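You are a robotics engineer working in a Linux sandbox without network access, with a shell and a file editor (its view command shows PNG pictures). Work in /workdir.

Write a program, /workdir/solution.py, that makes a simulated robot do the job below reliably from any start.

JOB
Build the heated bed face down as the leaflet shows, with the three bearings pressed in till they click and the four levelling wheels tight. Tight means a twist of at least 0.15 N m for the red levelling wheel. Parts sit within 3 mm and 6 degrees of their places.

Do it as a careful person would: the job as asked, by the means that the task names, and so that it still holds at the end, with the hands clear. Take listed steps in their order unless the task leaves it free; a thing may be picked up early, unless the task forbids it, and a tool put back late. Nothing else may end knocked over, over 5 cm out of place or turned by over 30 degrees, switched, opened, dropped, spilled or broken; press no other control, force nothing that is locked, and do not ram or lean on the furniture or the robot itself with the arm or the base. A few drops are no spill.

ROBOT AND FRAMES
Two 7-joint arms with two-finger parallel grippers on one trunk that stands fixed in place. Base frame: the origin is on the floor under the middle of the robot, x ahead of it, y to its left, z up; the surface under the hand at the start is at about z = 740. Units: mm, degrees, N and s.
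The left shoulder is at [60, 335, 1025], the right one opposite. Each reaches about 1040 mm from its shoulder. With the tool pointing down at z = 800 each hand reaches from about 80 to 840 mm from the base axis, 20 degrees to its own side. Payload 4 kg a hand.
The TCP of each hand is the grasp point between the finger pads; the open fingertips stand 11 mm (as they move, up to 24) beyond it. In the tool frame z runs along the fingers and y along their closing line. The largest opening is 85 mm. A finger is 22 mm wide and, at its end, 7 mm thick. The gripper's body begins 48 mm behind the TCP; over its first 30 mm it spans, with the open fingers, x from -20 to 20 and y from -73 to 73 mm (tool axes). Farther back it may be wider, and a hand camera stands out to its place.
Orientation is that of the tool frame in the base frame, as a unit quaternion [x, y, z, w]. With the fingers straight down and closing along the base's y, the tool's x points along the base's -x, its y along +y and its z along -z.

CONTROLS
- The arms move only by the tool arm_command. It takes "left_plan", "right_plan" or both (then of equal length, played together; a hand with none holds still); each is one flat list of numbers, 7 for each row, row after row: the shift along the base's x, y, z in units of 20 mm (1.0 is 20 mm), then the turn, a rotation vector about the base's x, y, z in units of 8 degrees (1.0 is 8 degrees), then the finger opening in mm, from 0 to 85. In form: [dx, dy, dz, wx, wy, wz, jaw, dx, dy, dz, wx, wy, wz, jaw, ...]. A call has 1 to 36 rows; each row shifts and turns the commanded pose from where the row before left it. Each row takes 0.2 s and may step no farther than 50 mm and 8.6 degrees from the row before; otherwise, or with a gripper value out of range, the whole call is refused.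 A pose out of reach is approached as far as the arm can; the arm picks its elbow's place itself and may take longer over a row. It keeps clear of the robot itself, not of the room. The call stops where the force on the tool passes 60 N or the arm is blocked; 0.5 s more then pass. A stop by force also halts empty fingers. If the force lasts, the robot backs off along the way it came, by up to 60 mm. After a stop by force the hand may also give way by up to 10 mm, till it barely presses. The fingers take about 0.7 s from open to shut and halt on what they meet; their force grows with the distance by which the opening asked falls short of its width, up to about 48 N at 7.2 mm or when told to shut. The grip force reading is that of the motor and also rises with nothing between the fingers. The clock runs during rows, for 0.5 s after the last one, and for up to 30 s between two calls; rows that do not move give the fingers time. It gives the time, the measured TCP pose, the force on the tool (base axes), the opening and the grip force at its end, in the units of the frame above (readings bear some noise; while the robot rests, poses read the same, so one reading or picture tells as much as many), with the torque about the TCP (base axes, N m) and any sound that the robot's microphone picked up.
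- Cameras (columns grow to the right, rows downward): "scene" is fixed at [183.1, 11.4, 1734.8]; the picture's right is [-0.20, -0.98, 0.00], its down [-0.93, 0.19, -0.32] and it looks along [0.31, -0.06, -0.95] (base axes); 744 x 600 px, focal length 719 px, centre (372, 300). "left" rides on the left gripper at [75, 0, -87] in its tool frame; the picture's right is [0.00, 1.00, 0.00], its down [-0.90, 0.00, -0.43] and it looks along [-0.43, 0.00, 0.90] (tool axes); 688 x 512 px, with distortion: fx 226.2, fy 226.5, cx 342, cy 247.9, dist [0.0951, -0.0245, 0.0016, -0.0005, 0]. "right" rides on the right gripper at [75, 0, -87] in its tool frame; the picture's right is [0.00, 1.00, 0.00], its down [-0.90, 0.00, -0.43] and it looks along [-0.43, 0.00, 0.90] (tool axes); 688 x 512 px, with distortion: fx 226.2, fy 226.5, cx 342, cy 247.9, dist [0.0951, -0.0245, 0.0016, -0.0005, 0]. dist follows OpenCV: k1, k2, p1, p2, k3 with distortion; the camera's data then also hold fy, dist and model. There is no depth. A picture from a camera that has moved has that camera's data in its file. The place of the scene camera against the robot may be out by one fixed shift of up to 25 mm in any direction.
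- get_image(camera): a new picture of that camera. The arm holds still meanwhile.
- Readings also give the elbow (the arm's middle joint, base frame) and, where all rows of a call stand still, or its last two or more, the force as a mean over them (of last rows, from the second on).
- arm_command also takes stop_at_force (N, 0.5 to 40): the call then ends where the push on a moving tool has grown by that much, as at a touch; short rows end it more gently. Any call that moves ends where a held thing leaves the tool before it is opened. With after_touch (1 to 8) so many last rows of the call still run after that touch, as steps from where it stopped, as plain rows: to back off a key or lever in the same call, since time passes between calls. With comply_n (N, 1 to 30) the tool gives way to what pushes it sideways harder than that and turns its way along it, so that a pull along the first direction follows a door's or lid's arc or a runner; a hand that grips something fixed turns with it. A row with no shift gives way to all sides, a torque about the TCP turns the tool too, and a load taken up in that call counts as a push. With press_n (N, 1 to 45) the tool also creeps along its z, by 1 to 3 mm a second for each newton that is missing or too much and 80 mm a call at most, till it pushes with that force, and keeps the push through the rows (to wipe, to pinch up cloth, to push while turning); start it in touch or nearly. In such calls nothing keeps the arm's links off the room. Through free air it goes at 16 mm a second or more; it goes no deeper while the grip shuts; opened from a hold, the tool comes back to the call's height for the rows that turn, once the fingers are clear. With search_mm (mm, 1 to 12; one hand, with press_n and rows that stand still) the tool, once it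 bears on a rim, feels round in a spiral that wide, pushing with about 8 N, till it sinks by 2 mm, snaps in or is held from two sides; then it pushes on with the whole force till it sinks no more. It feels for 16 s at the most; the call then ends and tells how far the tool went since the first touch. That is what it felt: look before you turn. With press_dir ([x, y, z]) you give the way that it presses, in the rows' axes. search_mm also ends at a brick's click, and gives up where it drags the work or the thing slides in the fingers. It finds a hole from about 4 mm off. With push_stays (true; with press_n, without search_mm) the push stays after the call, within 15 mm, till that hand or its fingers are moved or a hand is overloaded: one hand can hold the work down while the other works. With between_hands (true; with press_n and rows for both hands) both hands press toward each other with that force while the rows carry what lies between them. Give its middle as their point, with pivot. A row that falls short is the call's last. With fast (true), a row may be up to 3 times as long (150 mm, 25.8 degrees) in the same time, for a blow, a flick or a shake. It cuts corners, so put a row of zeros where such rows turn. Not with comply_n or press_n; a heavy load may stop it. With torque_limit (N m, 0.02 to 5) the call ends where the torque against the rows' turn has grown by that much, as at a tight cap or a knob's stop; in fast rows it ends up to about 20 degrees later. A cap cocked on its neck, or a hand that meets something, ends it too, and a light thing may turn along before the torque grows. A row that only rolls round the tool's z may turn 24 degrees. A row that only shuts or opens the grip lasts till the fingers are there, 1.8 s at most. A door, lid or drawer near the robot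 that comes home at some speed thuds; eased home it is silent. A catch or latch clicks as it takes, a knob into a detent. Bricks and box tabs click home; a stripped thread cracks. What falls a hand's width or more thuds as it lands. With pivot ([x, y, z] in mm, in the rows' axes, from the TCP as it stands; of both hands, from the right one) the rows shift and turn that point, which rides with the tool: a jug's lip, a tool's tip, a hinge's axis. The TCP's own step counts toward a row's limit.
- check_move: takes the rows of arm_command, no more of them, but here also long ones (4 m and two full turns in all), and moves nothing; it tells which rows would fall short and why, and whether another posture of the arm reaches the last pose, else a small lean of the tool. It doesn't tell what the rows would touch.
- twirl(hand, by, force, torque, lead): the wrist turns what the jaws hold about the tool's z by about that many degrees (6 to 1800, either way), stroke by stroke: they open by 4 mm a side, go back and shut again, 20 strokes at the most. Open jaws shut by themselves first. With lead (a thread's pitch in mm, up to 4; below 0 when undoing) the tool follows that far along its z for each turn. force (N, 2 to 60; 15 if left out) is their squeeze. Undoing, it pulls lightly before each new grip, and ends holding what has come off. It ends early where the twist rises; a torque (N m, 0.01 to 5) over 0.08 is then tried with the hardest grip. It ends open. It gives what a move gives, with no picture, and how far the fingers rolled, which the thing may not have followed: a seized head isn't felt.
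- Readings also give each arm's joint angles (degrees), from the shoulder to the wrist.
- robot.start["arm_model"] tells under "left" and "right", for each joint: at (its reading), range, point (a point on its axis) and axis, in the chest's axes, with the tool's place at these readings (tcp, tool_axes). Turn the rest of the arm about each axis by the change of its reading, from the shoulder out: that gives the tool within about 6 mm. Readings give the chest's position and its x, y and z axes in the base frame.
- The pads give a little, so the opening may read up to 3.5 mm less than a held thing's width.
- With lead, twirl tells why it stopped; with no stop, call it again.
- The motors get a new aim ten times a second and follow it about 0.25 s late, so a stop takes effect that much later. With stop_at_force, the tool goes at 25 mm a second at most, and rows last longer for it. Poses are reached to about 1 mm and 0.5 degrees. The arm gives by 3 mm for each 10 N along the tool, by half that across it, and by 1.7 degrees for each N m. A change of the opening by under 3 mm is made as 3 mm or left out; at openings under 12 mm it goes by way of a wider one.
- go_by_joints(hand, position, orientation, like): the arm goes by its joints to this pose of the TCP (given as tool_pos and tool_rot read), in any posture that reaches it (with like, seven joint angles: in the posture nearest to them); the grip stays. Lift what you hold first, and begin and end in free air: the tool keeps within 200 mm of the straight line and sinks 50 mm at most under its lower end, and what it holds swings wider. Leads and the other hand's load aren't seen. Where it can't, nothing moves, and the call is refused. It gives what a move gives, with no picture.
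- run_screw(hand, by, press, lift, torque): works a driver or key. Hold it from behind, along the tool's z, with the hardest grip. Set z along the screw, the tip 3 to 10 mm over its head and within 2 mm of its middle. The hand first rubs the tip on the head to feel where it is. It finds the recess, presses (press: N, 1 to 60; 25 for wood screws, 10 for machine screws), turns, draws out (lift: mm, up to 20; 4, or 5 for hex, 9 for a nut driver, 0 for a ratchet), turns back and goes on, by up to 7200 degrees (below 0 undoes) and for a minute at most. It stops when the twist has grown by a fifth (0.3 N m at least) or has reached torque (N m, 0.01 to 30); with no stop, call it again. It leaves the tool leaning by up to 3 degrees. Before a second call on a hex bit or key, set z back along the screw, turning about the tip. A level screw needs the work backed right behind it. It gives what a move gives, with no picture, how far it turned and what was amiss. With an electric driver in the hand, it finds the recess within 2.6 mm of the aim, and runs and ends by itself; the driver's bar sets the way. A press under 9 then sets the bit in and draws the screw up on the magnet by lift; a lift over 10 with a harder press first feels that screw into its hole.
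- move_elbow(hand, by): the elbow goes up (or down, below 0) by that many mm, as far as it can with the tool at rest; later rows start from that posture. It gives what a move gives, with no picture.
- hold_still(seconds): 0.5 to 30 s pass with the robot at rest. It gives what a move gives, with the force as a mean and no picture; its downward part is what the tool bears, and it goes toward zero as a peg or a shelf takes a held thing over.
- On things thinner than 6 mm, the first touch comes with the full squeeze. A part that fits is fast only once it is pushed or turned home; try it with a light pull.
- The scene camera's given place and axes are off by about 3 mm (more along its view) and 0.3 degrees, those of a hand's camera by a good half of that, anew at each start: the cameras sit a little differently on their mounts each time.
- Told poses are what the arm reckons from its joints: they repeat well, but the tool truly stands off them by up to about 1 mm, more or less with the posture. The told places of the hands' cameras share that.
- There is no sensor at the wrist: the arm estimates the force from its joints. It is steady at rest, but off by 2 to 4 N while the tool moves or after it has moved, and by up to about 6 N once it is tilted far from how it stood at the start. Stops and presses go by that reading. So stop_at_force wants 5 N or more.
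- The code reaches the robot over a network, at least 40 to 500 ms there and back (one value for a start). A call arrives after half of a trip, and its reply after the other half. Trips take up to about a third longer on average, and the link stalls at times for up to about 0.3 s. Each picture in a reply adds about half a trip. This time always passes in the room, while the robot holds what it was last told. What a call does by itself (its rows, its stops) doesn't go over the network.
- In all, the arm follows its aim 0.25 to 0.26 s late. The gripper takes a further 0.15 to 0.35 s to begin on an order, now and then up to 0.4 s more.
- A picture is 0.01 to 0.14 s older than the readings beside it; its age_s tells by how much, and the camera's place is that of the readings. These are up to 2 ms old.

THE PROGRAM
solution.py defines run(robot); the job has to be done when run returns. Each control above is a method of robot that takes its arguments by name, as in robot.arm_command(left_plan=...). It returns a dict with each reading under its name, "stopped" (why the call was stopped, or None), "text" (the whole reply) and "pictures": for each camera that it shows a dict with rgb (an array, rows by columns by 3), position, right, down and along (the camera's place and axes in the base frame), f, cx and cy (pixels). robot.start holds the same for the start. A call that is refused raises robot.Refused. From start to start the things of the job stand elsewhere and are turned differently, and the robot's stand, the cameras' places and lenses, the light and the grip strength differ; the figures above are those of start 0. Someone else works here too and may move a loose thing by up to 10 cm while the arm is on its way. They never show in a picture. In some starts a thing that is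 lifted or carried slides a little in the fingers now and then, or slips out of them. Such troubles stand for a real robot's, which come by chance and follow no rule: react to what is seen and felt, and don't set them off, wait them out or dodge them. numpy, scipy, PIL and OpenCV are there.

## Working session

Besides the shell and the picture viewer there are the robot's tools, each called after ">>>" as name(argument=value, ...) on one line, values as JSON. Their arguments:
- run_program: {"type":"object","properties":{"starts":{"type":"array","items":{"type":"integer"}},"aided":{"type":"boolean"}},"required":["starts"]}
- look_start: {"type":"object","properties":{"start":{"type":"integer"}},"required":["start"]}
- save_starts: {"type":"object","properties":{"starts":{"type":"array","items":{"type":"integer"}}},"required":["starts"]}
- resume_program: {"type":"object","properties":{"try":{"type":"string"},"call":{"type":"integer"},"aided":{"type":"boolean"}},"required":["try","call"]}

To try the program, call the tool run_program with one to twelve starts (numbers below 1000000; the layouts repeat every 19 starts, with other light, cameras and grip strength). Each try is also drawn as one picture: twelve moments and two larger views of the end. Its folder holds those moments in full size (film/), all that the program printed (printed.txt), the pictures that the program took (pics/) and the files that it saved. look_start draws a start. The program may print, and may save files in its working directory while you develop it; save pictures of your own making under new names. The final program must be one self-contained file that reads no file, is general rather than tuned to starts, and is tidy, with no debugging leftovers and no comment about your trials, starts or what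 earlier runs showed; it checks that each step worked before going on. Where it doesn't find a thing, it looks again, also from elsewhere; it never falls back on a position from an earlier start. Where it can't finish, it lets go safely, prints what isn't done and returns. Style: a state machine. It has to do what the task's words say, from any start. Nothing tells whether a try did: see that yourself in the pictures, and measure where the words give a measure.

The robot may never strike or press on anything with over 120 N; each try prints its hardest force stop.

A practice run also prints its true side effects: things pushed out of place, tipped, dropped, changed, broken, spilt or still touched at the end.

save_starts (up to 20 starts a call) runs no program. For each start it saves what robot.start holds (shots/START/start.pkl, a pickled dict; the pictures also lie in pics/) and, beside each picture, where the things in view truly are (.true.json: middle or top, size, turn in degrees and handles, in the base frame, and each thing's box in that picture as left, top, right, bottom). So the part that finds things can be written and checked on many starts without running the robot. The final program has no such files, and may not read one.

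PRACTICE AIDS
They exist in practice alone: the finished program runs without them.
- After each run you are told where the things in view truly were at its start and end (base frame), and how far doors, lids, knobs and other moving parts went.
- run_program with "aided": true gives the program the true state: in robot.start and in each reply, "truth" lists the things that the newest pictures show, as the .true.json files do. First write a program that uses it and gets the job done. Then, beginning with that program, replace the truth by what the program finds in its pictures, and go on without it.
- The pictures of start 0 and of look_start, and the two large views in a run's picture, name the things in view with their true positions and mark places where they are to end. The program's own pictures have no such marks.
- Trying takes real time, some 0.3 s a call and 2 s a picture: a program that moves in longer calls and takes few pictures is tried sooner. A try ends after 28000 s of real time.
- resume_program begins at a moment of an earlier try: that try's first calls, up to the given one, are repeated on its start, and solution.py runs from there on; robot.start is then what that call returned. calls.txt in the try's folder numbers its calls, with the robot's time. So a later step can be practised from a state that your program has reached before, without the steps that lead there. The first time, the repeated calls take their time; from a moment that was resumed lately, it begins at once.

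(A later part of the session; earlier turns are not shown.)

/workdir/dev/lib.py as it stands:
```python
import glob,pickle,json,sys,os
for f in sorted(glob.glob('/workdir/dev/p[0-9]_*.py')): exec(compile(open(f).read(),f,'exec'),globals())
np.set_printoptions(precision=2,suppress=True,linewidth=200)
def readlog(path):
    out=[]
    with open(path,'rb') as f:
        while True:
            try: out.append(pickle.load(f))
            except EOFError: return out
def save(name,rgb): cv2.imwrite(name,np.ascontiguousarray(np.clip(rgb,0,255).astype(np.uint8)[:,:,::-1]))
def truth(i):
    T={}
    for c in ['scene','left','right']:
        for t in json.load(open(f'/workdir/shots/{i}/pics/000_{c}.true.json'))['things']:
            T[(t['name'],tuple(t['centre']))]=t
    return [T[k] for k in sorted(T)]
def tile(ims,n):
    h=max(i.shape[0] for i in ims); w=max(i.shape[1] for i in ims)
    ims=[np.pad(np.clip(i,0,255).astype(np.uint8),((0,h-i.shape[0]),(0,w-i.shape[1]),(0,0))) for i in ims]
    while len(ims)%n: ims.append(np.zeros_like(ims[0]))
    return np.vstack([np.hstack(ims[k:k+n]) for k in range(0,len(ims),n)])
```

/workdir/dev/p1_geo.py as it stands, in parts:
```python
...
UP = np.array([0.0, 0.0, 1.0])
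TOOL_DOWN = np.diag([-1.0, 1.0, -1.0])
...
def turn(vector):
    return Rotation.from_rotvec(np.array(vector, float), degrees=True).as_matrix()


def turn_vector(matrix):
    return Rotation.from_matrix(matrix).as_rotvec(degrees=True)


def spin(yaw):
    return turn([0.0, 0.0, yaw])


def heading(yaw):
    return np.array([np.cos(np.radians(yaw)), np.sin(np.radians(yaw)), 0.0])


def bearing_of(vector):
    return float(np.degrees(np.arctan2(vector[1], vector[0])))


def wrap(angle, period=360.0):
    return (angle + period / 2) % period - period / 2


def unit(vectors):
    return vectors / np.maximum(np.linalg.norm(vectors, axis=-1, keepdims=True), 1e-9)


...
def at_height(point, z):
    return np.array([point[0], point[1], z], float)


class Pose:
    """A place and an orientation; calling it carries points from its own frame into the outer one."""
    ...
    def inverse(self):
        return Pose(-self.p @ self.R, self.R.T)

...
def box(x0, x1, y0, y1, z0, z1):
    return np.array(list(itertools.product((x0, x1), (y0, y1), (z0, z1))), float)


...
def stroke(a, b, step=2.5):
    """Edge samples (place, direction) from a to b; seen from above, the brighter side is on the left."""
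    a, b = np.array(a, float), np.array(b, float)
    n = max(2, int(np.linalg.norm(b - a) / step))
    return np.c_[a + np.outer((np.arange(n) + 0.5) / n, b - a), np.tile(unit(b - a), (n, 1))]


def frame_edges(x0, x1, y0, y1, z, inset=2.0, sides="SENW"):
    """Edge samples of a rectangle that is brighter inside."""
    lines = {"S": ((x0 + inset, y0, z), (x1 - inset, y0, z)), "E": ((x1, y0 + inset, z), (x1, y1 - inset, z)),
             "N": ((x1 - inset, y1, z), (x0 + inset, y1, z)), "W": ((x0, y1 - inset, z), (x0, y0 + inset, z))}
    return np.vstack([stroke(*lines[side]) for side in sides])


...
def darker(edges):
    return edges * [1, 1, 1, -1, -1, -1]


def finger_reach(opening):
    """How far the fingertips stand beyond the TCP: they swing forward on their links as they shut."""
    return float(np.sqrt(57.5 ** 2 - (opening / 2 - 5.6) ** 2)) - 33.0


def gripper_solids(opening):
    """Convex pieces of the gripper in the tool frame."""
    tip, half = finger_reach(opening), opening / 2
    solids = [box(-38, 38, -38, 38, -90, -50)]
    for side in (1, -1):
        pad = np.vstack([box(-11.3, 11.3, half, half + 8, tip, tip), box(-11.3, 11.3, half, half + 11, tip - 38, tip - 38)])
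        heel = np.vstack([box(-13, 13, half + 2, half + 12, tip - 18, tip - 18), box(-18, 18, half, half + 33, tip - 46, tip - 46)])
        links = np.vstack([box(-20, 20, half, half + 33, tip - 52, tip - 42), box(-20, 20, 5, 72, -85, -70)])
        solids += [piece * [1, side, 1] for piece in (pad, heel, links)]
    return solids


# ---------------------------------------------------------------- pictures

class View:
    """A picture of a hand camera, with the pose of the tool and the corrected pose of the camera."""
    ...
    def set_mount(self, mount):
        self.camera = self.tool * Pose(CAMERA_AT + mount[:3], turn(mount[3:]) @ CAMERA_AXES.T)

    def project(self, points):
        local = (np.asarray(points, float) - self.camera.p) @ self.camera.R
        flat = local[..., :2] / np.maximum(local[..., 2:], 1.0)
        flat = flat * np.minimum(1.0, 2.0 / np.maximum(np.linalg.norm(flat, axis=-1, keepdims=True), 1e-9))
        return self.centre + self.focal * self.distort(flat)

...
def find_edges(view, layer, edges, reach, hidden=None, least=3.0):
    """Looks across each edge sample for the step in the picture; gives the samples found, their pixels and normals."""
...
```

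View /workdir/tmp/a.png

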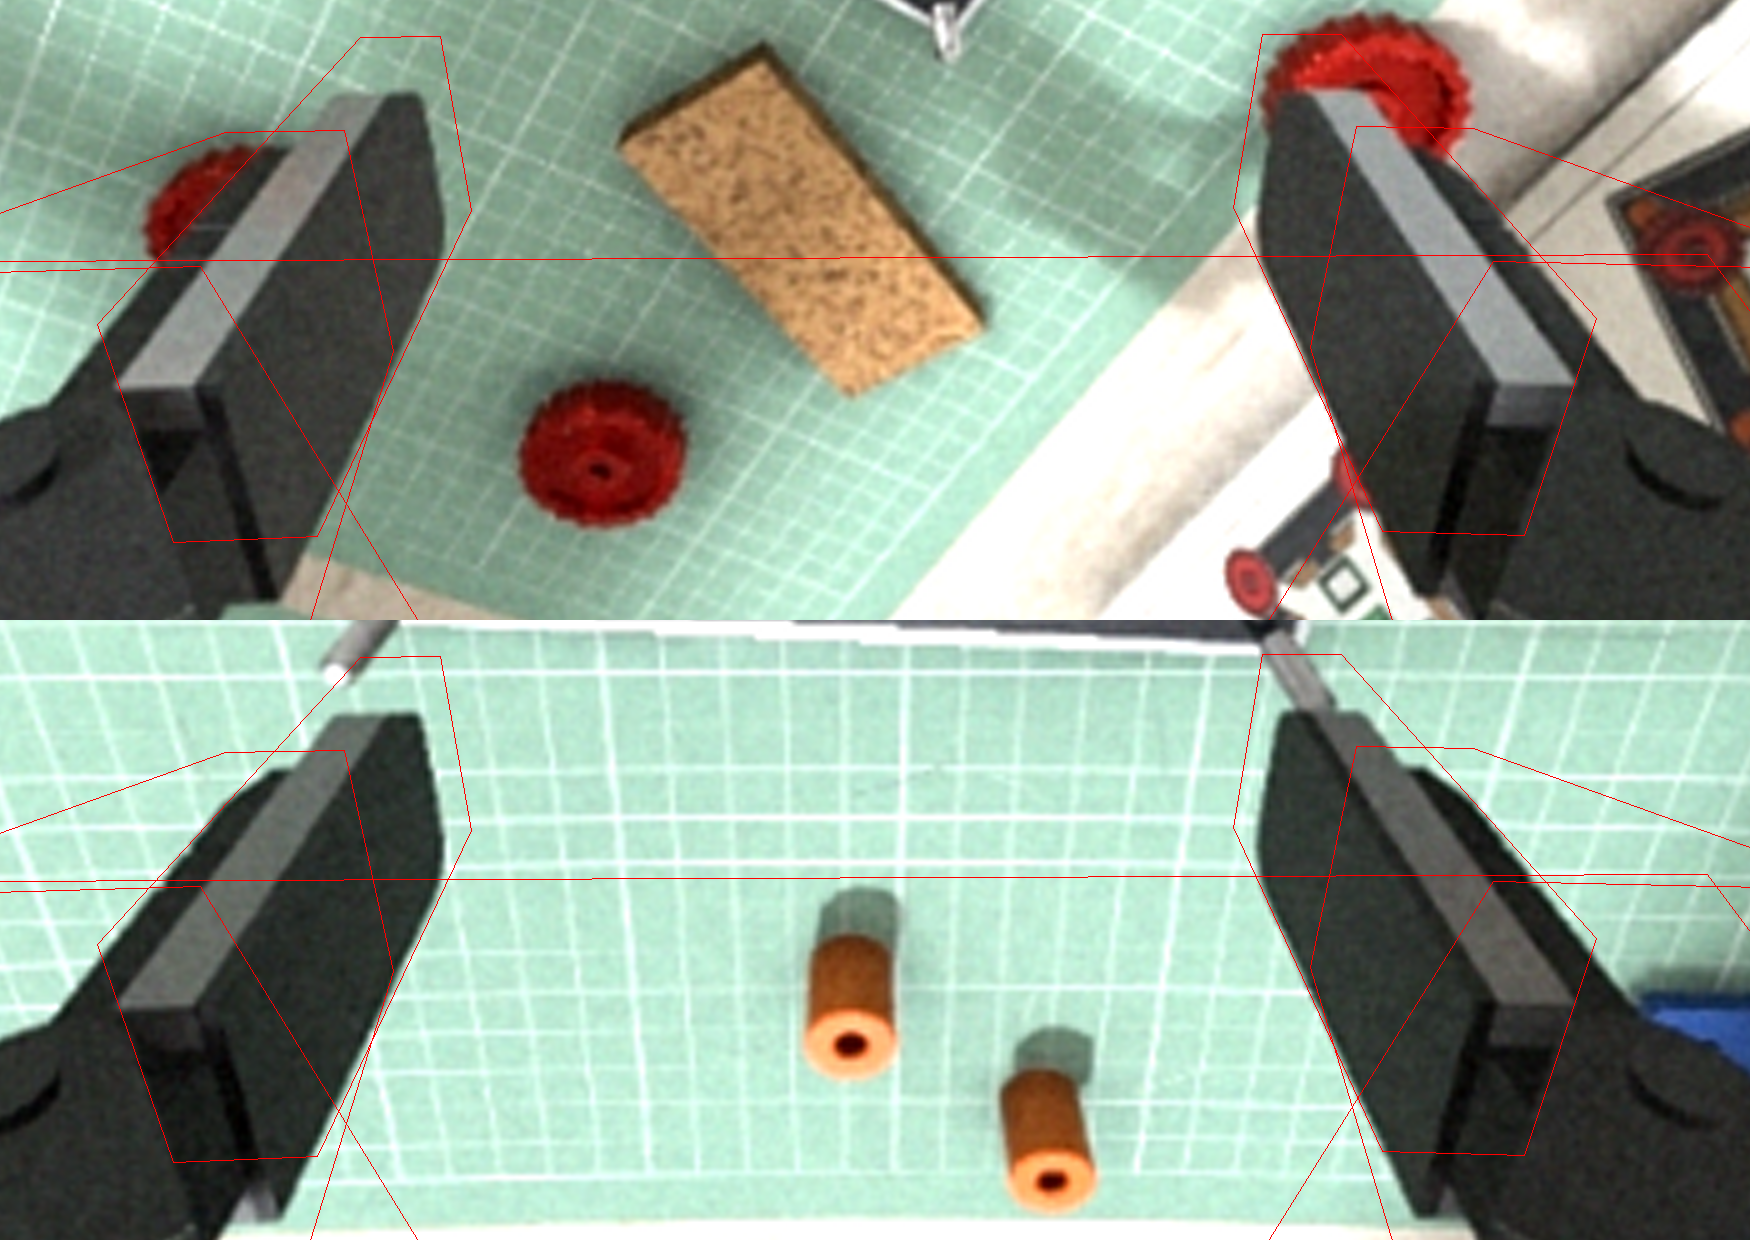

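```bash
cd /workdir/dev; cat > ba_fing.py <<'EOF'
from lib import *
def plate_edges():
    E=[darker(frame_edges(-73,73,-73,73,4,inset=13))]
    for x in (-53.5,-6.5,6.5,53.5): E.append(frame_edges(x-1.05,x+1.05,-34,34,6.5,sides='EW'))
    for y in (-50.5,50.5):
        for x in (-30,30): E.append(frame_edges(x-14,x+14,y-1.05,y+1.05,6.5,sides='NS'))
    return np.vstack(E)
def fing(g,w):
    tip,hx,dy=g; h=w/2+dy
    E=np.vstack([stroke((hx-2,h,tip),(-hx+2,h,tip),2) if 0 else np.c_[np.c_[np.linspace(-8,8,8),np.full(8,h),np.full(8,tip)],np.tile([-1,0,0],(8,1))],
       np.c_[np.c_[np.full(10,-hx),np.full(10,h),tip-np.linspace(5,32,10)],np.tile([0,0,-1],(10,1))],
       np.c_[np.c_[np.full(3,hx),h+np.linspace(1.5,3,3),np.full(3,tip)],np.tile([0,-1,0],(3,1))]])
    E=darker(E)
    return np.vstack([E,darker(E*[1,-1,1,1,-1,1])])
PE=plate_edges()
for s in (17,6):
  L=readlog(f'/workdir/runs/005_start{s}/log.pkl'); t=[t for t in L[0][2]['truth'] if 'plate' in t['name']][0]
  for h in ('left','right'):
    V=[View(d['pictures'][h],85,np.zeros(6),(1,1,1)) for n,kw,d in L if n=='get_image' and kw['camera']==h][:10]
    w=L[0][2][h+'_grip_width']
    for v in V: v.hidden[:280]=False
    f0=V[0].focal.copy()
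    for usef in (0,1):
        x=np.r_[t['centre'][:2],740,t['yaw'],np.zeros(6),0,0,0]
        c0=np.array([342,247.9])
        def world(x):
            P=Pose(x[:3],spin(x[3])); E=PE; return np.c_[P(E[:,:3]),E[:,3:]@P.R.T]
        for reach in (5,3,2,1.5):
            for v in V: v.set_mount(x[4:10])
            F=[find_edges(v,'light',world(x),reach) for v in V]
            def res(x):
                E=world(x); r=[]
                for v,(f,px,n,_) in zip(V,F):
                    v.focal=f0*(1+x[10]*usef/100); v.centre=c0+usef*x[11:13]
                    v.set_mount(x[4:10]); r.append(((v.project(E[f,:3])-px)*n).sum(1))
                return np.r_[np.concatenate(r),x[4:6]/1.7,x[7:10]/0.17*0.3,(x[2]-740)*10,x[10:]*0.1]
            o=least_squares(res,x,loss='soft_l1',f_scale=0.3); x=o.x
        print(s,h,'pose',x[:4],'mount',x[4:10],'f%,c',x[10:],'med',np.median(abs(o.fun)).round(3))
        g=np.array([9,11,0.])
        for v in V: v.hid=v.hidden; v.hidden=np.zeros_like(v.hidden)
        for reach in (5,3,2):
            def W(v,g): E=fing(g,w); return np.c_[v.tool(E[:,:3]),E[:,3:]@v.tool.R.T]
            F=[find_edges(v,'light',W(v,g[:3]),reach,least=8) for v in V]
            def res(g):
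                return np.concatenate([((v.project(W(v,g[:3])[f,:3]+v.tool.R@np.r_[g[3:5],0] if len(g)>3 else W(v,g)[f,:3])-px)*n).sum(1) for v,(f,px,n,_) in zip(V,F)])
            o=least_squares(res,np.r_[g[:3],0,0],loss='soft_l1',f_scale=0.3); g=o.x
        for v in V: v.hidden=v.hid
        print('     finger tip,hx,dy,ox,oy',g,np.median(abs(o.fun)).round(3),len(o.fun))
EOF
python3 ba_fing.py
```

```text
17 left pose [577.1   24.54 740.   -92.49] mount [-0.72  1.1  -1.58  0.04 -0.16 -0.01] f%,c [0. 0. 0.] med 0.199
     finger tip,hx,dy,ox,oy [-70.56 -39.68 -34.59   0.     0.  ] nan 0
17 left pose [577.1   24.54 740.   -92.56] mount [-0.8   1.07 -0.69  0.05 -0.05  0.06] f%,c [-0.41 -0.13 -0.87] med 0.198
     finger tip,hx,dy,ox,oy [435833.83  43596.92 191161.63   1148.1   -2445.49] 0.529 31
17 right pose [578.02  24.38 740.   -92.74] mount [-0.96  0.63  2.19 -0.24 -0.09  0.11] f%,c [0. 0. 0.] med 0.187
     finger tip,hx,dy,ox,oy [-79.81   0.54 -40.     0.     0.  ] nan 0
17 right pose [578.01  24.38 740.   -93.04] mount [-1.01  0.53  2.9  -0.23  0.03  0.42] f%,c [-0.28 -0.33 -0.86] med 0.182
     finger tip,hx,dy,ox,oy [-74.44   1.07 -37.91   0.     0.  ] nan 0
6 left pose [567.55  31.38 740.   -92.25] mount [ 0.99 -0.62  3.32 -0.18 -0.12 -0.51] f%,c [0. 0. 0.] med 0.183
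     finger tip,hx,dy,ox,oy [-76.46   2.26 -39.06   0.     0.  ] nan 0
6 left pose [567.55  31.38 740.   -92.2 ] mount [ 0.97 -0.61  3.65 -0.18 -0.01 -0.56] f%,c [-0.07  0.05 -0.61] med 0.187
     finger tip,hx,dy,ox,oy [-71.28   1.17 -36.73   0.     0.  ] nan 0
6 right pose [566.8   33.36 740.   -91.89] mount [ 1.19  1.33  0.4   0.13 -0.32 -0.86] f%,c [0. 0. 0.] med 0.262
     finger tip,hx,dy,ox,oy [-73.39  68.01 -43.79  -2.01  -5.29] 0.07 5
6 right pose [566.81  33.36 740.   -92.24] mount [ 1.09  1.28  1.55  0.12 -0.3  -0.5 ] f%,c [-0.7  -0.24 -0.6 ] med 0.255
     finger tip,hx,dy,ox,oy [-84.34  82.52 -41.79  66.9    1.25] 0.117 5
numpy/_core/fromnumeric.py:3860: RuntimeWarning: Mean of empty slice.
  return _methods._mean(a, axis=axis, dtype=dtype,
numpy/_core/_methods.py:144: RuntimeWarning: invalid value encountered in scalar divide
  ret = ret.dtype.type(ret / rcount)
```

```bash
cd /workdir/dev; python3 - <<'EOF'
s=open('ba_fing.py').read()
s=s.replace("o=least_squares(res,np.r_[g[:3],0,0],loss='soft_l1',f_scale=0.3); g=o.x","o=least_squares(lambda q:res(np.r_[q[0],11,0,q[1:]]),np.r_[g[0],0,0],loss='soft_l1',f_scale=0.3); g=np.r_[o.x[0],11,0,o.x[1:]]")
s=s.replace("for usef in (0,1)","for usef in (0,)")
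s=s.replace("for reach in (5,3,2):\n            def W","for reach in (4,3,3):\n            def W")
open('ba_fing.py','w').write(s)
EOF
python3 ba_fing.py 2>&1 | tail -12
```

```text
17 left pose [577.1   24.54 740.   -92.49] mount [-0.72  1.1  -1.58  0.04 -0.16 -0.01] f%,c [0. 0. 0.] med 0.199
     finger tip,hx,dy,ox,oy [ 8.85 11.    0.    0.46  0.11] 0.083 361
17 right pose [578.02  24.38 740.   -92.74] mount [-0.96  0.63  2.19 -0.24 -0.09  0.11] f%,c [0. 0. 0.] med 0.187
     finger tip,hx,dy,ox,oy [ 9.58 11.    0.    0.29 -0.31] 0.111 363
6 left pose [567.55  31.38 740.   -92.25] mount [ 0.99 -0.62  3.32 -0.18 -0.12 -0.51] f%,c [0. 0. 0.] med 0.183
     finger tip,hx,dy,ox,oy [ 9.36 11.    0.    0.32  0.49] 0.224 389
6 right pose [566.8   33.36 740.   -91.89] mount [ 1.19  1.33  0.4   0.13 -0.32 -0.86] f%,c [0. 0. 0.] med 0.262
     finger tip,hx,dy,ox,oy [ 9.68 11.    0.   -0.85  0.85] 0.252 286
```

```bash
cd /workdir/dev; python3 - <<'EOF'
s=open('p1_geo.py').read()
s=s.replace("""** 2)) - 33.0""","""** 2)) - 34.4""")
a=s.index("def gripper_solids"); b=s.index("# ---------------------------------------------------------------- pictures")
s=s[:a]+'''def gripper_solids(opening):
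    """Convex pieces of the gripper in the tool frame."""
    tip, half = finger_reach(opening), opening / 2
    solids = [box(-18, 18, -38, 38, -80, -50)]
    for side in (1, -1):
        pad = box(-11, 11, half, half + 7, tip - 38, tip)
        back = np.vstack([box(-8, 8, half + 6, half + 13, tip - 7, tip - 7), box(-8, 8, half + 6, half + 15, tip - 38, tip - 38)])
        heel = np.vstack([box(-14, 14, half + 3, half + 26, tip - 36, tip - 36), box(-19, 19, half - 2, half + 32, tip - 52, tip - 44)])
        links = np.vstack([box(-19, 19, half - 2, half + 32, tip - 52, tip - 44), box(-19, 19, 3, 72, -80, -75)])
        solids += [piece * [1, side, 1] for piece in (pad, back, heel, links)]
    return solids


'''+s[b:]
open('p1_geo.py','w').write(s)
EOF
cat > p4_arm.py <<'EOF'


# ---------------------------------------------------------------- arms

WRIST_BACK = 309.5
ARM_SPAN = 722.0
ROLL_RANGE = (0.0, 335.0)


class Stance:
    """A tool pose as a place, an unwrapped yaw and a lean (a turn about a level axis)."""

    def __init__(self, p, yaw, lean=(0.0, 0.0, 0.0)):
        self.p, self.yaw, self.lean = np.array(p, float), float(yaw), np.array(lean, float)

    @property
    def pose(self):
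        return Pose(self.p, turn(self.lean) @ spin(self.yaw) @ TOOL_DOWN)

    def shifted(self, shift):
        return Stance(self.p + shift, self.yaw, self.lean)

    def at(self, z):
        return Stance(at_height(self.p, z), self.yaw, self.lean)

    def toward(self, other, part):
        return Stance(self.p + (other.p - self.p) * part, self.yaw + (other.yaw - self.yaw) * part,
                      self.lean + (other.lean - self.lean) * part)

    @staticmethod
    def of(pose, near_yaw):
        axis = -pose.R[:, 2]
        lean = unit(np.cross(UP, axis)) * np.degrees(np.arccos(np.clip(axis[2], -1, 1)))
        yaw = bearing_of((turn(-lean) @ pose.R @ TOOL_DOWN)[:, 0])
        return Stance(pose.p, near_yaw + wrap(yaw - near_yaw), lean)


class Arm:
    """One arm: keeps the commanded pose, plays paths and takes pictures."""

    def __init__(self, robot, name):
        self.robot, self.name = robot, name
        self.side = 1 if name == "left" else -1
        self.shoulder = np.array(robot.start["chest position"], float) + [60.0, 335.0 * self.side, 0.0]
        self.mount = np.zeros(6)
        self.gains = np.ones(3)
        self.bias, self.looks = np.zeros(3), 0
        self.jaw = 85.0
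        self.read(robot.start)
        self.aim = self.measured

    def read(self, reply):
        self.reply = reply
        self.width = float(reply[self.name + "_grip_width"])
        self.force = np.array(reply[self.name + "_force"], float)
        self.reading = np.array(reply[self.name + "_tool_pos"], float)
        pose = Pose(self.reading + self.bias, Rotation.from_quat(reply[self.name + "_tool_rot"]).as_matrix())
        forearm = bearing_of(pose([0, 0, -WRIST_BACK]) - reply[self.name + "_elbow"])
        self.measured = Stance.of(pose, forearm + self.side * (180 - reply[self.name + "_joint angles"][6]))

    def reaches(self, stance, margin=0.0):
        return np.linalg.norm(stance.pose([0, 0, -WRIST_BACK]) - self.shoulder) <= ARM_SPAN - margin

    def unwrapped(self, p, yaw, margin=0.0):
        """The yaw as the wrist can take it at that place, or None where it lies in the wrist's blind sector."""
        out = bearing_of(np.asarray(p) - self.shoulder)
        roll = (self.side * (yaw - out)) % 360
        return out + self.side * roll if ROLL_RANGE[0] + margin <= roll <= ROLL_RANGE[1] - margin else None

    def send(self, rows, goal, **options):
        reply = self.robot.arm_command(**{self.name + "_plan": [float(x) for row in rows for x in row]}, **options)
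        self.read(reply)
        miss = self.measured.p - goal.p
        if reply["stopped"] or "press_n" in options or np.linalg.norm(miss) > 4.0:
            self.aim = self.measured
        else:
            self.aim = goal if options else goal.toward(self.measured, 0.2)
        return reply

    def move(self, *goals, jaw=None, step=45.0, rest=0, **options):
        """Goes through the stances in straight lines; tells whether the path was played to its end."""
        if jaw is not None:
            self.jaw = float(np.clip(jaw, 0, 85))
        path = [self.aim]
        for goal in goals:
            start = path[-1]
            swing = np.hypot(goal.yaw - start.yaw, np.linalg.norm(goal.lean - start.lean))
            n = int(max(1, np.ceil(np.linalg.norm(goal.p - start.p) / step), np.ceil(swing / 8.0)))
            path += [start.toward(goal, (k + 1) / n) for k in range(n)]
        path += [path[-1]] * rest
        rows = [np.r_[(b.p - a.p) / 20, turn_vector(b.pose.R @ a.pose.R.T) / 8, self.jaw] for a, b in zip(path, path[1:])]
        for first in range(0, len(rows), 36):
            last = min(first + 36, len(rows))
            if self.send(rows[first:last], path[last], **options)["stopped"]:
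                return False
        return np.linalg.norm(self.measured.p - path[-1].p) < 8.0

    def grip(self, jaw):
        self.jaw = float(np.clip(jaw, 0, 85))
        self.send([[0] * 6 + [self.jaw]], self.aim, **{})
        return self.width

    def look(self):
        picture = self.robot.get_image(camera=self.name)["pictures"][self.name]
        view = View(picture, self.width, self.mount, self.gains)
        self.looks += 1
        change = (view.tool.p - self.reading - self.bias) / min(self.looks, 12)
        self.bias = self.bias + change
        self.aim, self.measured = self.aim.shifted(change), self.measured.shifted(change)
        return view
EOF
cat > x_log.py <<'EOF'


import pickle as _pickle
_DBG = None
def dbg(*a):
    global _DBG
    if _DBG is None: _DBG = open('dbg.txt', 'w')
    with np.printoptions(precision=2, suppress=True, linewidth=200):
        print(*a, file=_DBG, flush=True)
class Log:
    def __init__(s, robot):
        s.r = robot; s.start = robot.start; s.Refused = robot.Refused; s.f = open('log.pkl', 'wb'); s.n = 0; s.t = 0; s.dump('start', {}, robot.start)
    def dump(s, n, kw, d):
        _pickle.dump((n, kw, {k: v for k, v in d.items() if k != 'pictures' or n in ('start', 'get_image')}), s.f); s.f.flush()
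    def __getattr__(s, n):
        def f(**kw):
            d = getattr(s.r, n)(**kw); s.n += 1; s.dump(n, kw, d); s.t = d.get('time', s.t)
            if 'truth' in d: s.truth = d['truth']
            if n not in ('get_image', 'check_move'):
                std = ('time', 'chest', 'left_', 'right_', 'left joints', 'right joints')
                extra = [l for l in d['text'].split('\n') if not l.startswith(std)]
                opts = {k: v for k, v in kw.items() if 'plan' not in k}
                if extra or opts:
                    h = kw.get('hand') or ('left' if 'left_plan' in kw else 'right')
                    dbg(f'  #{s.n} t={s.t}', n, opts, h[0], d[h + '_tool_pos'], 'F', d[h + '_force'], 'T', d[h + '_ft_torque'], 'w', d[h + '_grip_width'], '|', ' / '.join(extra))
            return d
        return f
EOF
cat > x_exp.py <<'EOF'

def plate_edges():
    E=[darker(frame_edges(-72.8,72.8,-72.8,72.8,4,inset=13))]
    for x in (-53.5,-6.5,6.5,53.5): E.append(frame_edges(x-1.05,x+1.05,-34,34,6.5,sides='EW'))
    for y in (-50.5,50.5):
        for x in (-30,30): E.append(frame_edges(x-14,x+14,y-1.05,y+1.05,6.5,sides='NS'))
    return np.vstack(E)
PE=plate_edges()
def fitplate(v,P,E=PE):
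    x=np.r_[P.p,P.yaw]; x0=x.copy()
    def world(x):
        P=Pose(x[:3],spin(x[3])); return np.c_[P(E[:,:3]),E[:,3:]@P.R.T]
    for reach in (5,3,2):
        f,px,n,_=find_edges(v,'light',world(x),reach)
        x=least_squares(lambda q:np.r_[((v.project(world(q)[f,:3])-px)*n).sum(1),(q-x0)*[.1,.1,1,.1]],x,loss='cauchy',f_scale=0.3).x
    return Pose(x[:3],spin(x[3]))
class X:
    def __init__(s,robot):
        s.robot=robot=Log(robot); s.L=Arm(robot,'left'); s.R=Arm(robot,'right')
        s.L.mount=np.array([-0.72,1.1,-1.58,0.04,-0.16,-0.01]); s.R.mount=np.array([-0.96,0.63,2.19,-0.24,-0.09,0.11])
        s.P=Pose([577.5,24.5,740],spin(-92.6))
    def truth(s,name): return [t for t in s.robot.truth if name in t['name']]
    def show(s,name): dbg('   truth',[(t['centre'],t['yaw'],t['tilt']) for t in s.truth(name)])
    def park(s,a): a.move(a.aim.at(max(a.aim.p[2],900)),Stance([400,420*a.side,1060],30*a.side))
    def go(s,a,st,safe=850,**kw): a.move(a.aim.at(max(safe,a.aim.p[2])),st.at(max(safe,st.p[2])),st,**kw)
    def st(s,a,p,yaws):
        ys=[y for y in (a.unwrapped(p,y) for y in yaws) if y is not None]
        return Stance(p,min(ys,key=lambda y:abs(y-a.aim.yaw)))
    def pick(s,a,c,yaws,width,tipz,squeeze=8,spare=14):
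        g=s.st(a,[c[0],c[1],tipz+finger_reach(width)],yaws)
        s.go(a,g.at(815).shifted(heading(g.yaw)*55),jaw=width+spare); a.look()
        a.move(g.at(800),g,step=15); a.look(); a.grip(width-squeeze); a.look(); held=a.measured.pose.inverse()
        dbg('pick',c,'w',a.width,a.reply[a.name+'_grip_force'],'F',a.force,'call',s.robot.n)
        a.move(g.at(820),step=15); a.look()
        return g
EOF
cat > e1.py <<'EOF'
def run(robot):
    s=X(robot); L,R=s.L,s.R
    s.park(L); a=R
    for (c,yaw),x in zip([((647,-116),-116),((733,-287),-78)],(-30,30)):
        g=s.pick(a,c,[yaw+90,yaw-90],42,743)
        t=s.st(a,at_height(s.P([x,0,0]),g.p[2]+4),[s.P.yaw+90,s.P.yaw-90])
        s.go(a,t.shifted([0,0,12]),safe=830); v=a.look(); s.P=fitplate(v,s.P); dbg('plate',s.P.p,s.P.yaw)
        t=s.st(a,at_height(s.P([x,0,0]),g.p[2]+4),[s.P.yaw+90,s.P.yaw-90])
        a.move(t.shifted([0,0,5]),t.shifted([0,0,-1]),step=1.5,stop_at_force=6); a.grip(50); a.move(t.at(830)); a.look(); s.show('pad')
    # bracket: walls on +y of its frame, hole at y=-16
    B=Pose([421,-144,740],spin(-178))
    g=s.pick(a,B([0,10,0]),[B.yaw+90],20,745)
    def on(a,screw,off,yaws,z0,depth,err=(0,0,0),search=True):
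        def aim():
            t=s.st(a,s.P(screw),yaws); return Stance(at_height(t.p+heading(t.yaw)*off+err,z0),t.yaw)
        s.go(a,aim().shifted([0,0,4]),safe=830)
        for k in range(2):
            v=a.look(); s.P=fitplate(v,s.P); dbg('plate',s.P.p,s.P.yaw,'tool-aim',v.tool.p-aim().p)
            a.move(aim().shifted([0,0,2]))
        ok=a.move(aim().shifted([0,0,-6]),step=1,stop_at_force=6); v=a.look(); dbg('err',err,'ok',ok,'tool-aim',v.tool.p-aim().p,'plate',fitplate(v,s.P).p-s.P.p)
        if not ok and search:
            a.move(a.aim,press_n=6,search_mm=3); v=a.look(); dbg('search','tool-aim',v.tool.p-aim().p,'plate',fitplate(v,s.P).p-s.P.p)
        ok=a.move(a.aim.at(z0-depth),step=3,stop_at_force=8)
        a.grip(a.width+8); a.move(a.aim.at(830)); a.look()
    on(a,[-62,62,0],26,[s.P.yaw+90],g.p[2]+38,33); s.show('bracket')
    for c,scr,e in (((396,-12),(62,62),0),((430,26),(62,-62),1.2)):
        g=s.pick(a,c,[60,-60,120,-120],16,748)
        on(a,[*scr,0],0,[s.P.yaw+bearing_of(scr)+d for d in (-20,0,20)],g.p[2]+38,30,err=np.array([e,0,0])); s.show('spacer')
    s.park(R); a=L
    g=s.pick(a,(425,249),[60,120],16,748)
    on(a,[-62,-62,0],0,[s.P.yaw-135],g.p[2]+38,30,err=np.array([0,2.0,0])); s.show('spacer')
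    g=s.pick(a,(377,190),[60,120],16,745)
    on(a,[-62,62,0],0,[s.P.yaw+90,s.P.yaw+135],g.p[2]+38,20,err=np.array([0,0,0])); s.show('spacer'); s.show('bracket')
    dbg('end',s.robot.n)
EOF
cat > mk.sh <<'EOF'
#!/bin/bash
cd /workdir/dev; cat p[0-9]_*.py "$@" > ../solution.py; python3 -m py_compile ../solution.py; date
EOF
chmod +x mk.sh; ./mk.sh x_log.py x_exp.py e1.py
```

```text
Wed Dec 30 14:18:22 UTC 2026
```

>>> run_program(starts=[17], aided=true)

```text
start 17: the program ran to its end; ended at 202 s after 133 calls; force stops 0; side effects: none; picture: runs/007_start17/film.png
truly, at the start (base frame, mm): heated bed plate middle [578.0, 25.0, 759.0], turned -93.0 degrees; cork pad middle [647.0, -116.0, 745.0], turned -116.0 degrees; cork pad middle [733.0, -287.0, 745.0], turned -78.0 degrees; cable bracket middle [421.0, -144.0, 748.0], turned -178.0 degrees; short spacer middle [377.0, 190.0, 747.0], turned -126.0 degrees; long spacer middle [430.0, 26.0, 749.0], turned 133.0 degrees; long spacer middle [425.0, 249.0, 749.0], turned 2.0 degrees; long spacer middle [396.0, -12.0, 749.0], turned -100.0 degrees; bed carriage middle [677.0, 240.0, 751.0], turned -70.0 degrees; red levelling wheel middle [524.0, -277.0, 747.0], turned 155.0 degrees; red levelling wheel middle [634.0, -203.0, 747.0], turned -87.0 degrees; red levelling wheel middle [532.0, -175.0, 747.0], turned -48.0 degrees; red levelling wheel middle [735.0, -18.0, 747.0], turned -117.0 degrees; linear bearing middle [478.0, 298.0, 752.0], turned -67.0 degrees; linear bearing middle [498.0, 252.0, 752.0], turned -67.0 degrees; linear bearing middle [518.0, 206.0, 752.0], turned -67.0 degrees
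truly, at the end (base frame, mm): heated bed plate middle [580.0, 23.0, 759.0], turned -88.0 degrees; cork pad middle [579.0, 53.0, 748.0], turned -88.0 degrees; cork pad middle [581.0, -7.0, 748.0], turned -88.0 degrees; cable bracket middle [656.0, 87.0, 749.0], turned -92.0 degrees; short spacer middle [639.0, 87.0, 754.0], turned 159.0 degrees; long spacer middle [522.0, -42.0, 752.0], turned 82.0 degrees; long spacer middle [516.0, 82.0, 752.0], turned 72.0 degrees; long spacer middle [610.0, -66.0, 747.0], turned -62.0 degrees; bed carriage middle [677.0, 240.0, 751.0], turned -70.0 degrees; red levelling wheel middle [524.0, -277.0, 747.0], turned 155.0 degrees; red levelling wheel middle [634.0, -203.0, 747.0], turned -87.0 degrees; red levelling wheel middle [532.0, -175.0, 747.0], turned -48.0 degrees; red levelling wheel middle [735.0, -18.0, 747.0], turned -117.0 degrees; linear bearing middle [478.0, 298.0, 752.0], turned -67.0 degrees; linear bearing middle [498.0, 252.0, 752.0], turned -67.0 degrees; linear bearing middle [518.0, 206.0, 752.0], turned -67.0 degrees
```

```bash
cd /workdir; cat $(ls -d runs/* | tail -1)/dbg.txt | cut -c1-330
```

```text
pick (647, -116) w 42.0 38.9 F [-0.2  0.6  0.5] call 7
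plate [578.04  24.57 740.82] -92.67337346334607
  #12 t=15.4 arm_command {'stop_at_force': 6} r [578.6, 54.7, 768.1] F [-2.0, 0.9, 4.4] T [-0.22, -0.04, 0.38] w 42.0 | 
   truth [([579.0, 55.0, 748.0], -93.0, 0), ([733.0, -287.0, 745.0], -78.0, 0)]
pick (733, -287) w 42.0 38.7 F [0.1 1.3 2.8] call 21
plate [578.46  24.79 740.43] -92.82283672269156
  #26 t=36.1 arm_command {'stop_at_force': 6} r [576.7, -5.8, 768.4] F [-1.4, 0.2, 3.2] T [-0.06, 0.1, 0.37] w 42.0 | 
   truth [([579.0, 55.0, 748.0], -93.0, 0), ([576.0, -5.0, 748.0], -93.0, 0)]
pick [ 421.35 -153.99  740.  ] w 19.9 39.6 F [-0.2  0.1  0.7] call 35
  #38 t=51.4 arm_command {} r [662.7, 76.8, 829.4] F [-0.7, 2.4, 0.7] T [-0.4, -0.02, 0.23] w 19.9 | right hand out of reach, approached as far as the arm can: row 12 (row 12: joint 4 at its end (1 is at the shoulder); short by 8.0 mm and 2.0 degrees)
plate [578.19  24.63 740.76] -92.67387302740882 tool-aim [-5.29 -5.73 23.21]
plate [578.09  24.87 740.88] -92.70006155979763 tool-aim [-2.66 -1.31  0.8 ]
  #42 t=58.4 arm_command {} r [665.5, 81.4, 807.0] F [-0.7, 0.9, 0.3] T [-0.22, 0.05, 0.05] w 19.9 | right hand out of reach, approached as far as the arm can: row 1 (row 1: joint 4 at its end (1 is at the shoulder); short by 3.0 mm and 1.0 degrees)
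  #43 t=60.8 arm_command {'stop_at_force': 6} r [665.0, 81.1, 803.6] F [-0.7, 0.3, 1.2] T [-0.23, 0.03, 0.12] w 19.9 | stopped in row 8 (right hand): the force on the tool changed by as much as was asked; the commanded pose now lies on the row's line, as far along as the tool got
err (0, 0, 0) ok False tool-aim [-3.29 -1.6  -2.19] plate [-0.1   0.08  0.  ]
  #45 t=68.2 arm_command {'press_n': 6, 'search_mm': 3} r [668.1, 79.5, 768.8] F [-0.8, -0.9, 0.8] T [0.08, -0.08, 0.23] w 19.9 | right hand out of reach, approached as far as the arm can: row 1 (row 1: joint 4 at its end (1 is at the shoulder); short by 0.0 mm and 0.0 degrees) / the right tool went since the first touch: [3.1, 
search tool-aim [ -0.01  -2.82 -36.81] plate [0.78 0.41 0.31]
  #47 t=69.5 arm_command {'stop_at_force': 8} r [667.6, 80.3, 772.1] F [-0.8, 0.5, 0.5] T [-0.04, 0.01, 0.09] w 19.9 | 
  #49 t=72.6 arm_command {} r [665.9, 79.3, 819.9] F [-1.2, 1.1, -0.2] T [-0.16, -0.02, 0.0] w 27.9 | right hand out of reach, approached as far as the arm can: row 2 (row 2: joint 4 at its end (1 is at the shoulder); short by 10.0 mm and 0.0 degrees)
   truth [([660.0, 80.0, 749.0], -92.0, 0)]
pick (396, -12) w 14.1 40.0 F [-1.1  1.   0.5] call 56
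plate [578.81  24.95 740.62] -93.59490404663472 tool-aim [1.21 0.89 3.95]
plate [579.03  24.81 740.65] -93.5888974581781 tool-aim [0.   0.73 2.05]
  #64 t=88.9 arm_command {'stop_at_force': 6} r [636.6, -41.0, 808.8] F [-0.5, -0.4, 1.1] T [-0.1, 0.0, 0.31] w 14.1 | stopped in row 7 (right hand): the force on the tool changed by as much as was asked; the commanded pose now lies on the row's line, as far along as the tool got
err [0 0 0] ok False tool-aim [ 0.02 -0.23 -0.06] plate [-0.31  0.12 -0.05]
  #66 t=106.3 arm_command {'press_n': 6, 'search_mm': 3} r [640.0, -41.7, 808.7] F [0.2, 3.0, 3.4] T [-0.29, 0.18, 0.18] w 14.1 | the right tool went since the first touch: [3.4, -0.7, 0.0]
search tool-aim [ 4.02 -1.12 -0.07] plate [ 2.03 -0.37  7.28]
  #68 t=107.7 arm_command {'stop_at_force': 8} r [639.6, -42.6, 808.8] F [-0.7, 1.7, 1.9] T [-0.24, 0.08, 0.22] w 14.1 | stopped in row 3 (right hand): the force on the tool changed by as much as was asked; the commanded pose now lies on the row's line, as far along as the tool got
   truth [([377.0, 190.0, 747.0], -126.0, 0), ([430.0, 26.0, 749.0], 133.0, 0), ([425.0, 249.0, 749.0], 2.0, 0), ([612.0, -63.0, 748.0], -58.0, 90)]
pick (430, 26) w 13.7 39.8 F [-0.5  1.4  0.8] call 77
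plate [579.71  23.94 742.75] -93.28261492635593 tool-aim [-1.33  0.91  4.13]
plate [581.57  20.19 740.21] -90.33091100949824 tool-aim [-4.92  7.26  1.89]
  #85 t=124.5 arm_command {'stop_at_force': 6} r [519.6, -41.1, 807.3] F [-0.4, 0.1, 1.5] T [-0.12, -0.01, 0.17] w 15.2 | stopped in row 8 (right hand): the force on the tool changed by as much as was asked; the commanded pose now lies on the row's line, as far along as the tool got
err [1.2 0.  0. ] ok False tool-aim [ 0.16  0.39 -1.11] plate [-0.04  0.09  0.35]
  #87 t=144.5 arm_command {'press_n': 6, 'search_mm': 3} r [522.5, -41.3, 773.5] F [-1.2, 3.1, 6.8] T [-0.35, 0.08, 0.21] w 15.2 | the right tool went since the first touch: [2.9, 0.3, -0.3]
search tool-aim [  3.04   0.58 -35.33] plate [1.76 1.76 0.34]
  #89 t=145.7 arm_command {'stop_at_force': 8} r [522.0, -43.2, 775.3] F [-1.2, 1.0, -1.0] T [-0.33, -0.06, 0.19] w 15.2 | 
   truth [([377.0, 190.0, 747.0], -126.0, 0), ([522.0, -43.0, 752.0], 81.0, 0), ([425.0, 249.0, 749.0], 2.0, 0), ([610.0, -66.0, 747.0], -62.0, 90)]
pick (425, 249) w 13.7 39.8 F [-0.7 -1.   0.5] call 99
plate [581.15  20.16 740.39] -88.37447428312204 tool-aim [2.82 1.97 3.98]
plate [581.1   20.48 740.17] -88.36015252515617 tool-aim [ 0.89 -0.16  1.62]
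  #107 t=168.0 arm_command {'stop_at_force': 6} l [518.5, 82.6, 809.1] F [-0.1, -0.2, 1.3] T [0.19, -0.04, -0.11] w 13.7 | stopped in row 7 (left hand): the force on the tool changed by as much as was asked; the commanded pose now lies on the row's line, as far along as the tool got
err [0. 2. 0.] ok False tool-aim [ 0.77 -0.45 -0.16] plate [ 0.01 -0.33  0.03]
  #109 t=174.6 arm_command {'press_n': 6, 'search_mm': 3} l [516.0, 81.9, 773.9] F [-0.1, -1.1, 1.0] T [0.12, -0.02, 0.03] w 15.6 | the left tool went since the first touch: [-2.5, -0.7, -35.0] / stopped in row 1 (left hand): it sank and bears again, or is held from two sides; the commanded pose is now the measured one
search tool-aim [ -1.82  -0.84 -35.15] plate [-1.66  1.68  0.35]
  #111 t=175.8 arm_command {'stop_at_force': 8} l [515.9, 81.9, 778.6] F [-0.6, -0.3, 0.1] T [0.09, -0.05, -0.12] w 15.6 | 
   truth [([377.0, 190.0, 747.0], -126.0, 0), ([522.0, -42.0, 752.0], 82.0, 0), ([516.0, 82.0, 752.0], 72.0, 0), ([610.0, -66.0, 747.0], -62.0, 90)]
pick (377, 190) w 13.1 24.9 F [-1.9 -2.1  2. ] call 120
plate [579.58  22.   740.47] -87.4655215853344 tool-aim [ 1.84 -2.73  3.46]
plate [579.46  21.98 740.23] -87.47909539672204 tool-aim [-0.13 -0.45  1.49]
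  #128 t=196.7 arm_command {'stop_at_force': 6} l [638.9, 86.7, 799.9] F [-2.9, -0.3, 1.6] T [0.08, -0.32, -0.1] w 13.1 | 
err [0 0 0] ok True tool-aim [-0.09 -0.42 -6.22] plate [ 0.09 -0.17  0.29]
  #130 t=199.0 arm_command {'stop_at_force': 8} l [638.9, 86.9, 785.5] F [-1.5, -2.4, 2.6] T [0.37, -0.2, -0.02] w 14.8 | 
   truth [([639.0, 87.0, 754.0], 159.0, 0), ([522.0, -42.0, 752.0], 82.0, 0), ([516.0, 82.0, 752.0], 72.0, 0), ([610.0, -66.0, 747.0], -62.0, 90)]
   truth [([656.0, 87.0, 749.0], -92.0, 0)]
end 133
```

```bash
cd /workdir/dev; python3 -c "
from lib import *
L=readlog('/workdir/runs/007_start17/log.pkl')
print([i for i,(n,k,d) in enumerate(L) if n=='get_image'])
def im(i):
    n,k,d=L[i]; return d['pictures'][k['camera']]['rgb']
save('/workdir/tmp/a.png',tile([im(11),im(41),im(62),im(127)],2))
save('/workdir/tmp/b.png',tile([cv2.resize(im(i)[215:335,295:390],None,fx=4.5,fy=4.5,interpolation=cv2.INTER_CUBIC) for i in (54,56,58,62,65,105,108,127)],4))
"
```

```text
[3, 5, 7, 9, 11, 15, 17, 19, 21, 23, 25, 29, 31, 33, 35, 37, 39, 41, 44, 46, 50, 52, 54, 56, 58, 60, 62, 65, 67, 71, 73, 75, 77, 79, 81, 83, 86, 88, 92, 95, 97, 99, 101, 103, 105, 108, 110, 114, 116, 118, 120, 122, 124, 126, 129, 133]Traceback (most recent call last):
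  File "<string>", line 7, in <module>
    save('/workdir/tmp/a.png',tile([im(11),im(41),im(62),im(127)],2))
                                                         ~~^^^^^
  File "<string>", line 6, in im
    n,k,d=L[i]; return d['pictures'][k['camera']]['rgb']
                       ~^^^^^^^^^^^^
KeyError: 'pictures'
```

View /workdir/tmp/a.png

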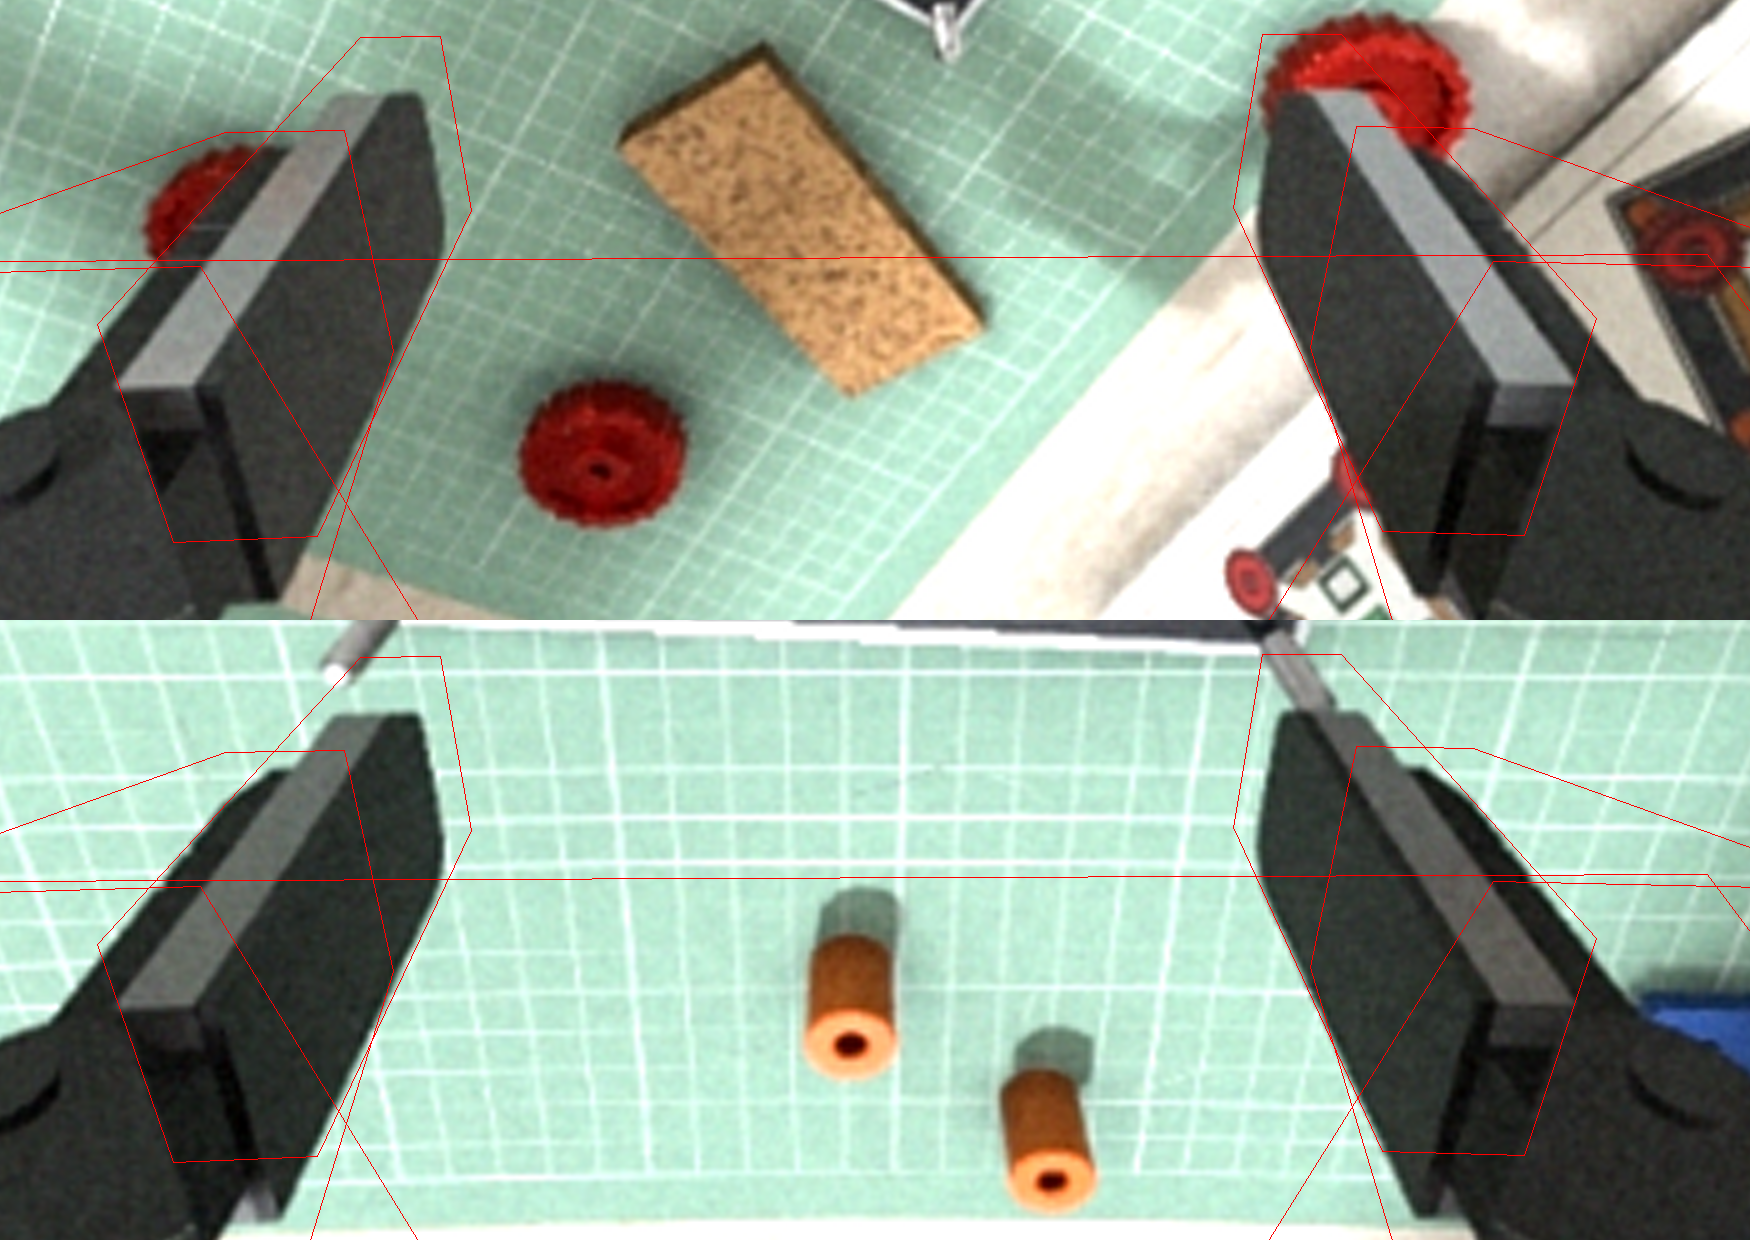

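```bash
cd /workdir/dev; rm ../tmp/a.png ../tmp/b.png; python3 -c "
from lib import *
L=readlog('/workdir/runs/007_start17/log.pkl')
def im(i):
    n,k,d=L[i]; return d['pictures'][k['camera']]['rgb']
a=tile([im(11)[:380],im(41)[:380],im(62)[:380],im(126)[:380]],2)
b=tile([cv2.resize(im(i)[225:320,305:380],None,fx=3.05,fy=3.05,interpolation=cv2.INTER_CUBIC) for i in (54,56,62,65,105,126)],6)
save('/workdir/tmp/a.png',tile([a,np.vstack([b,b[:0]])],1)[:760+290])
"
```

```text
(no output)
```

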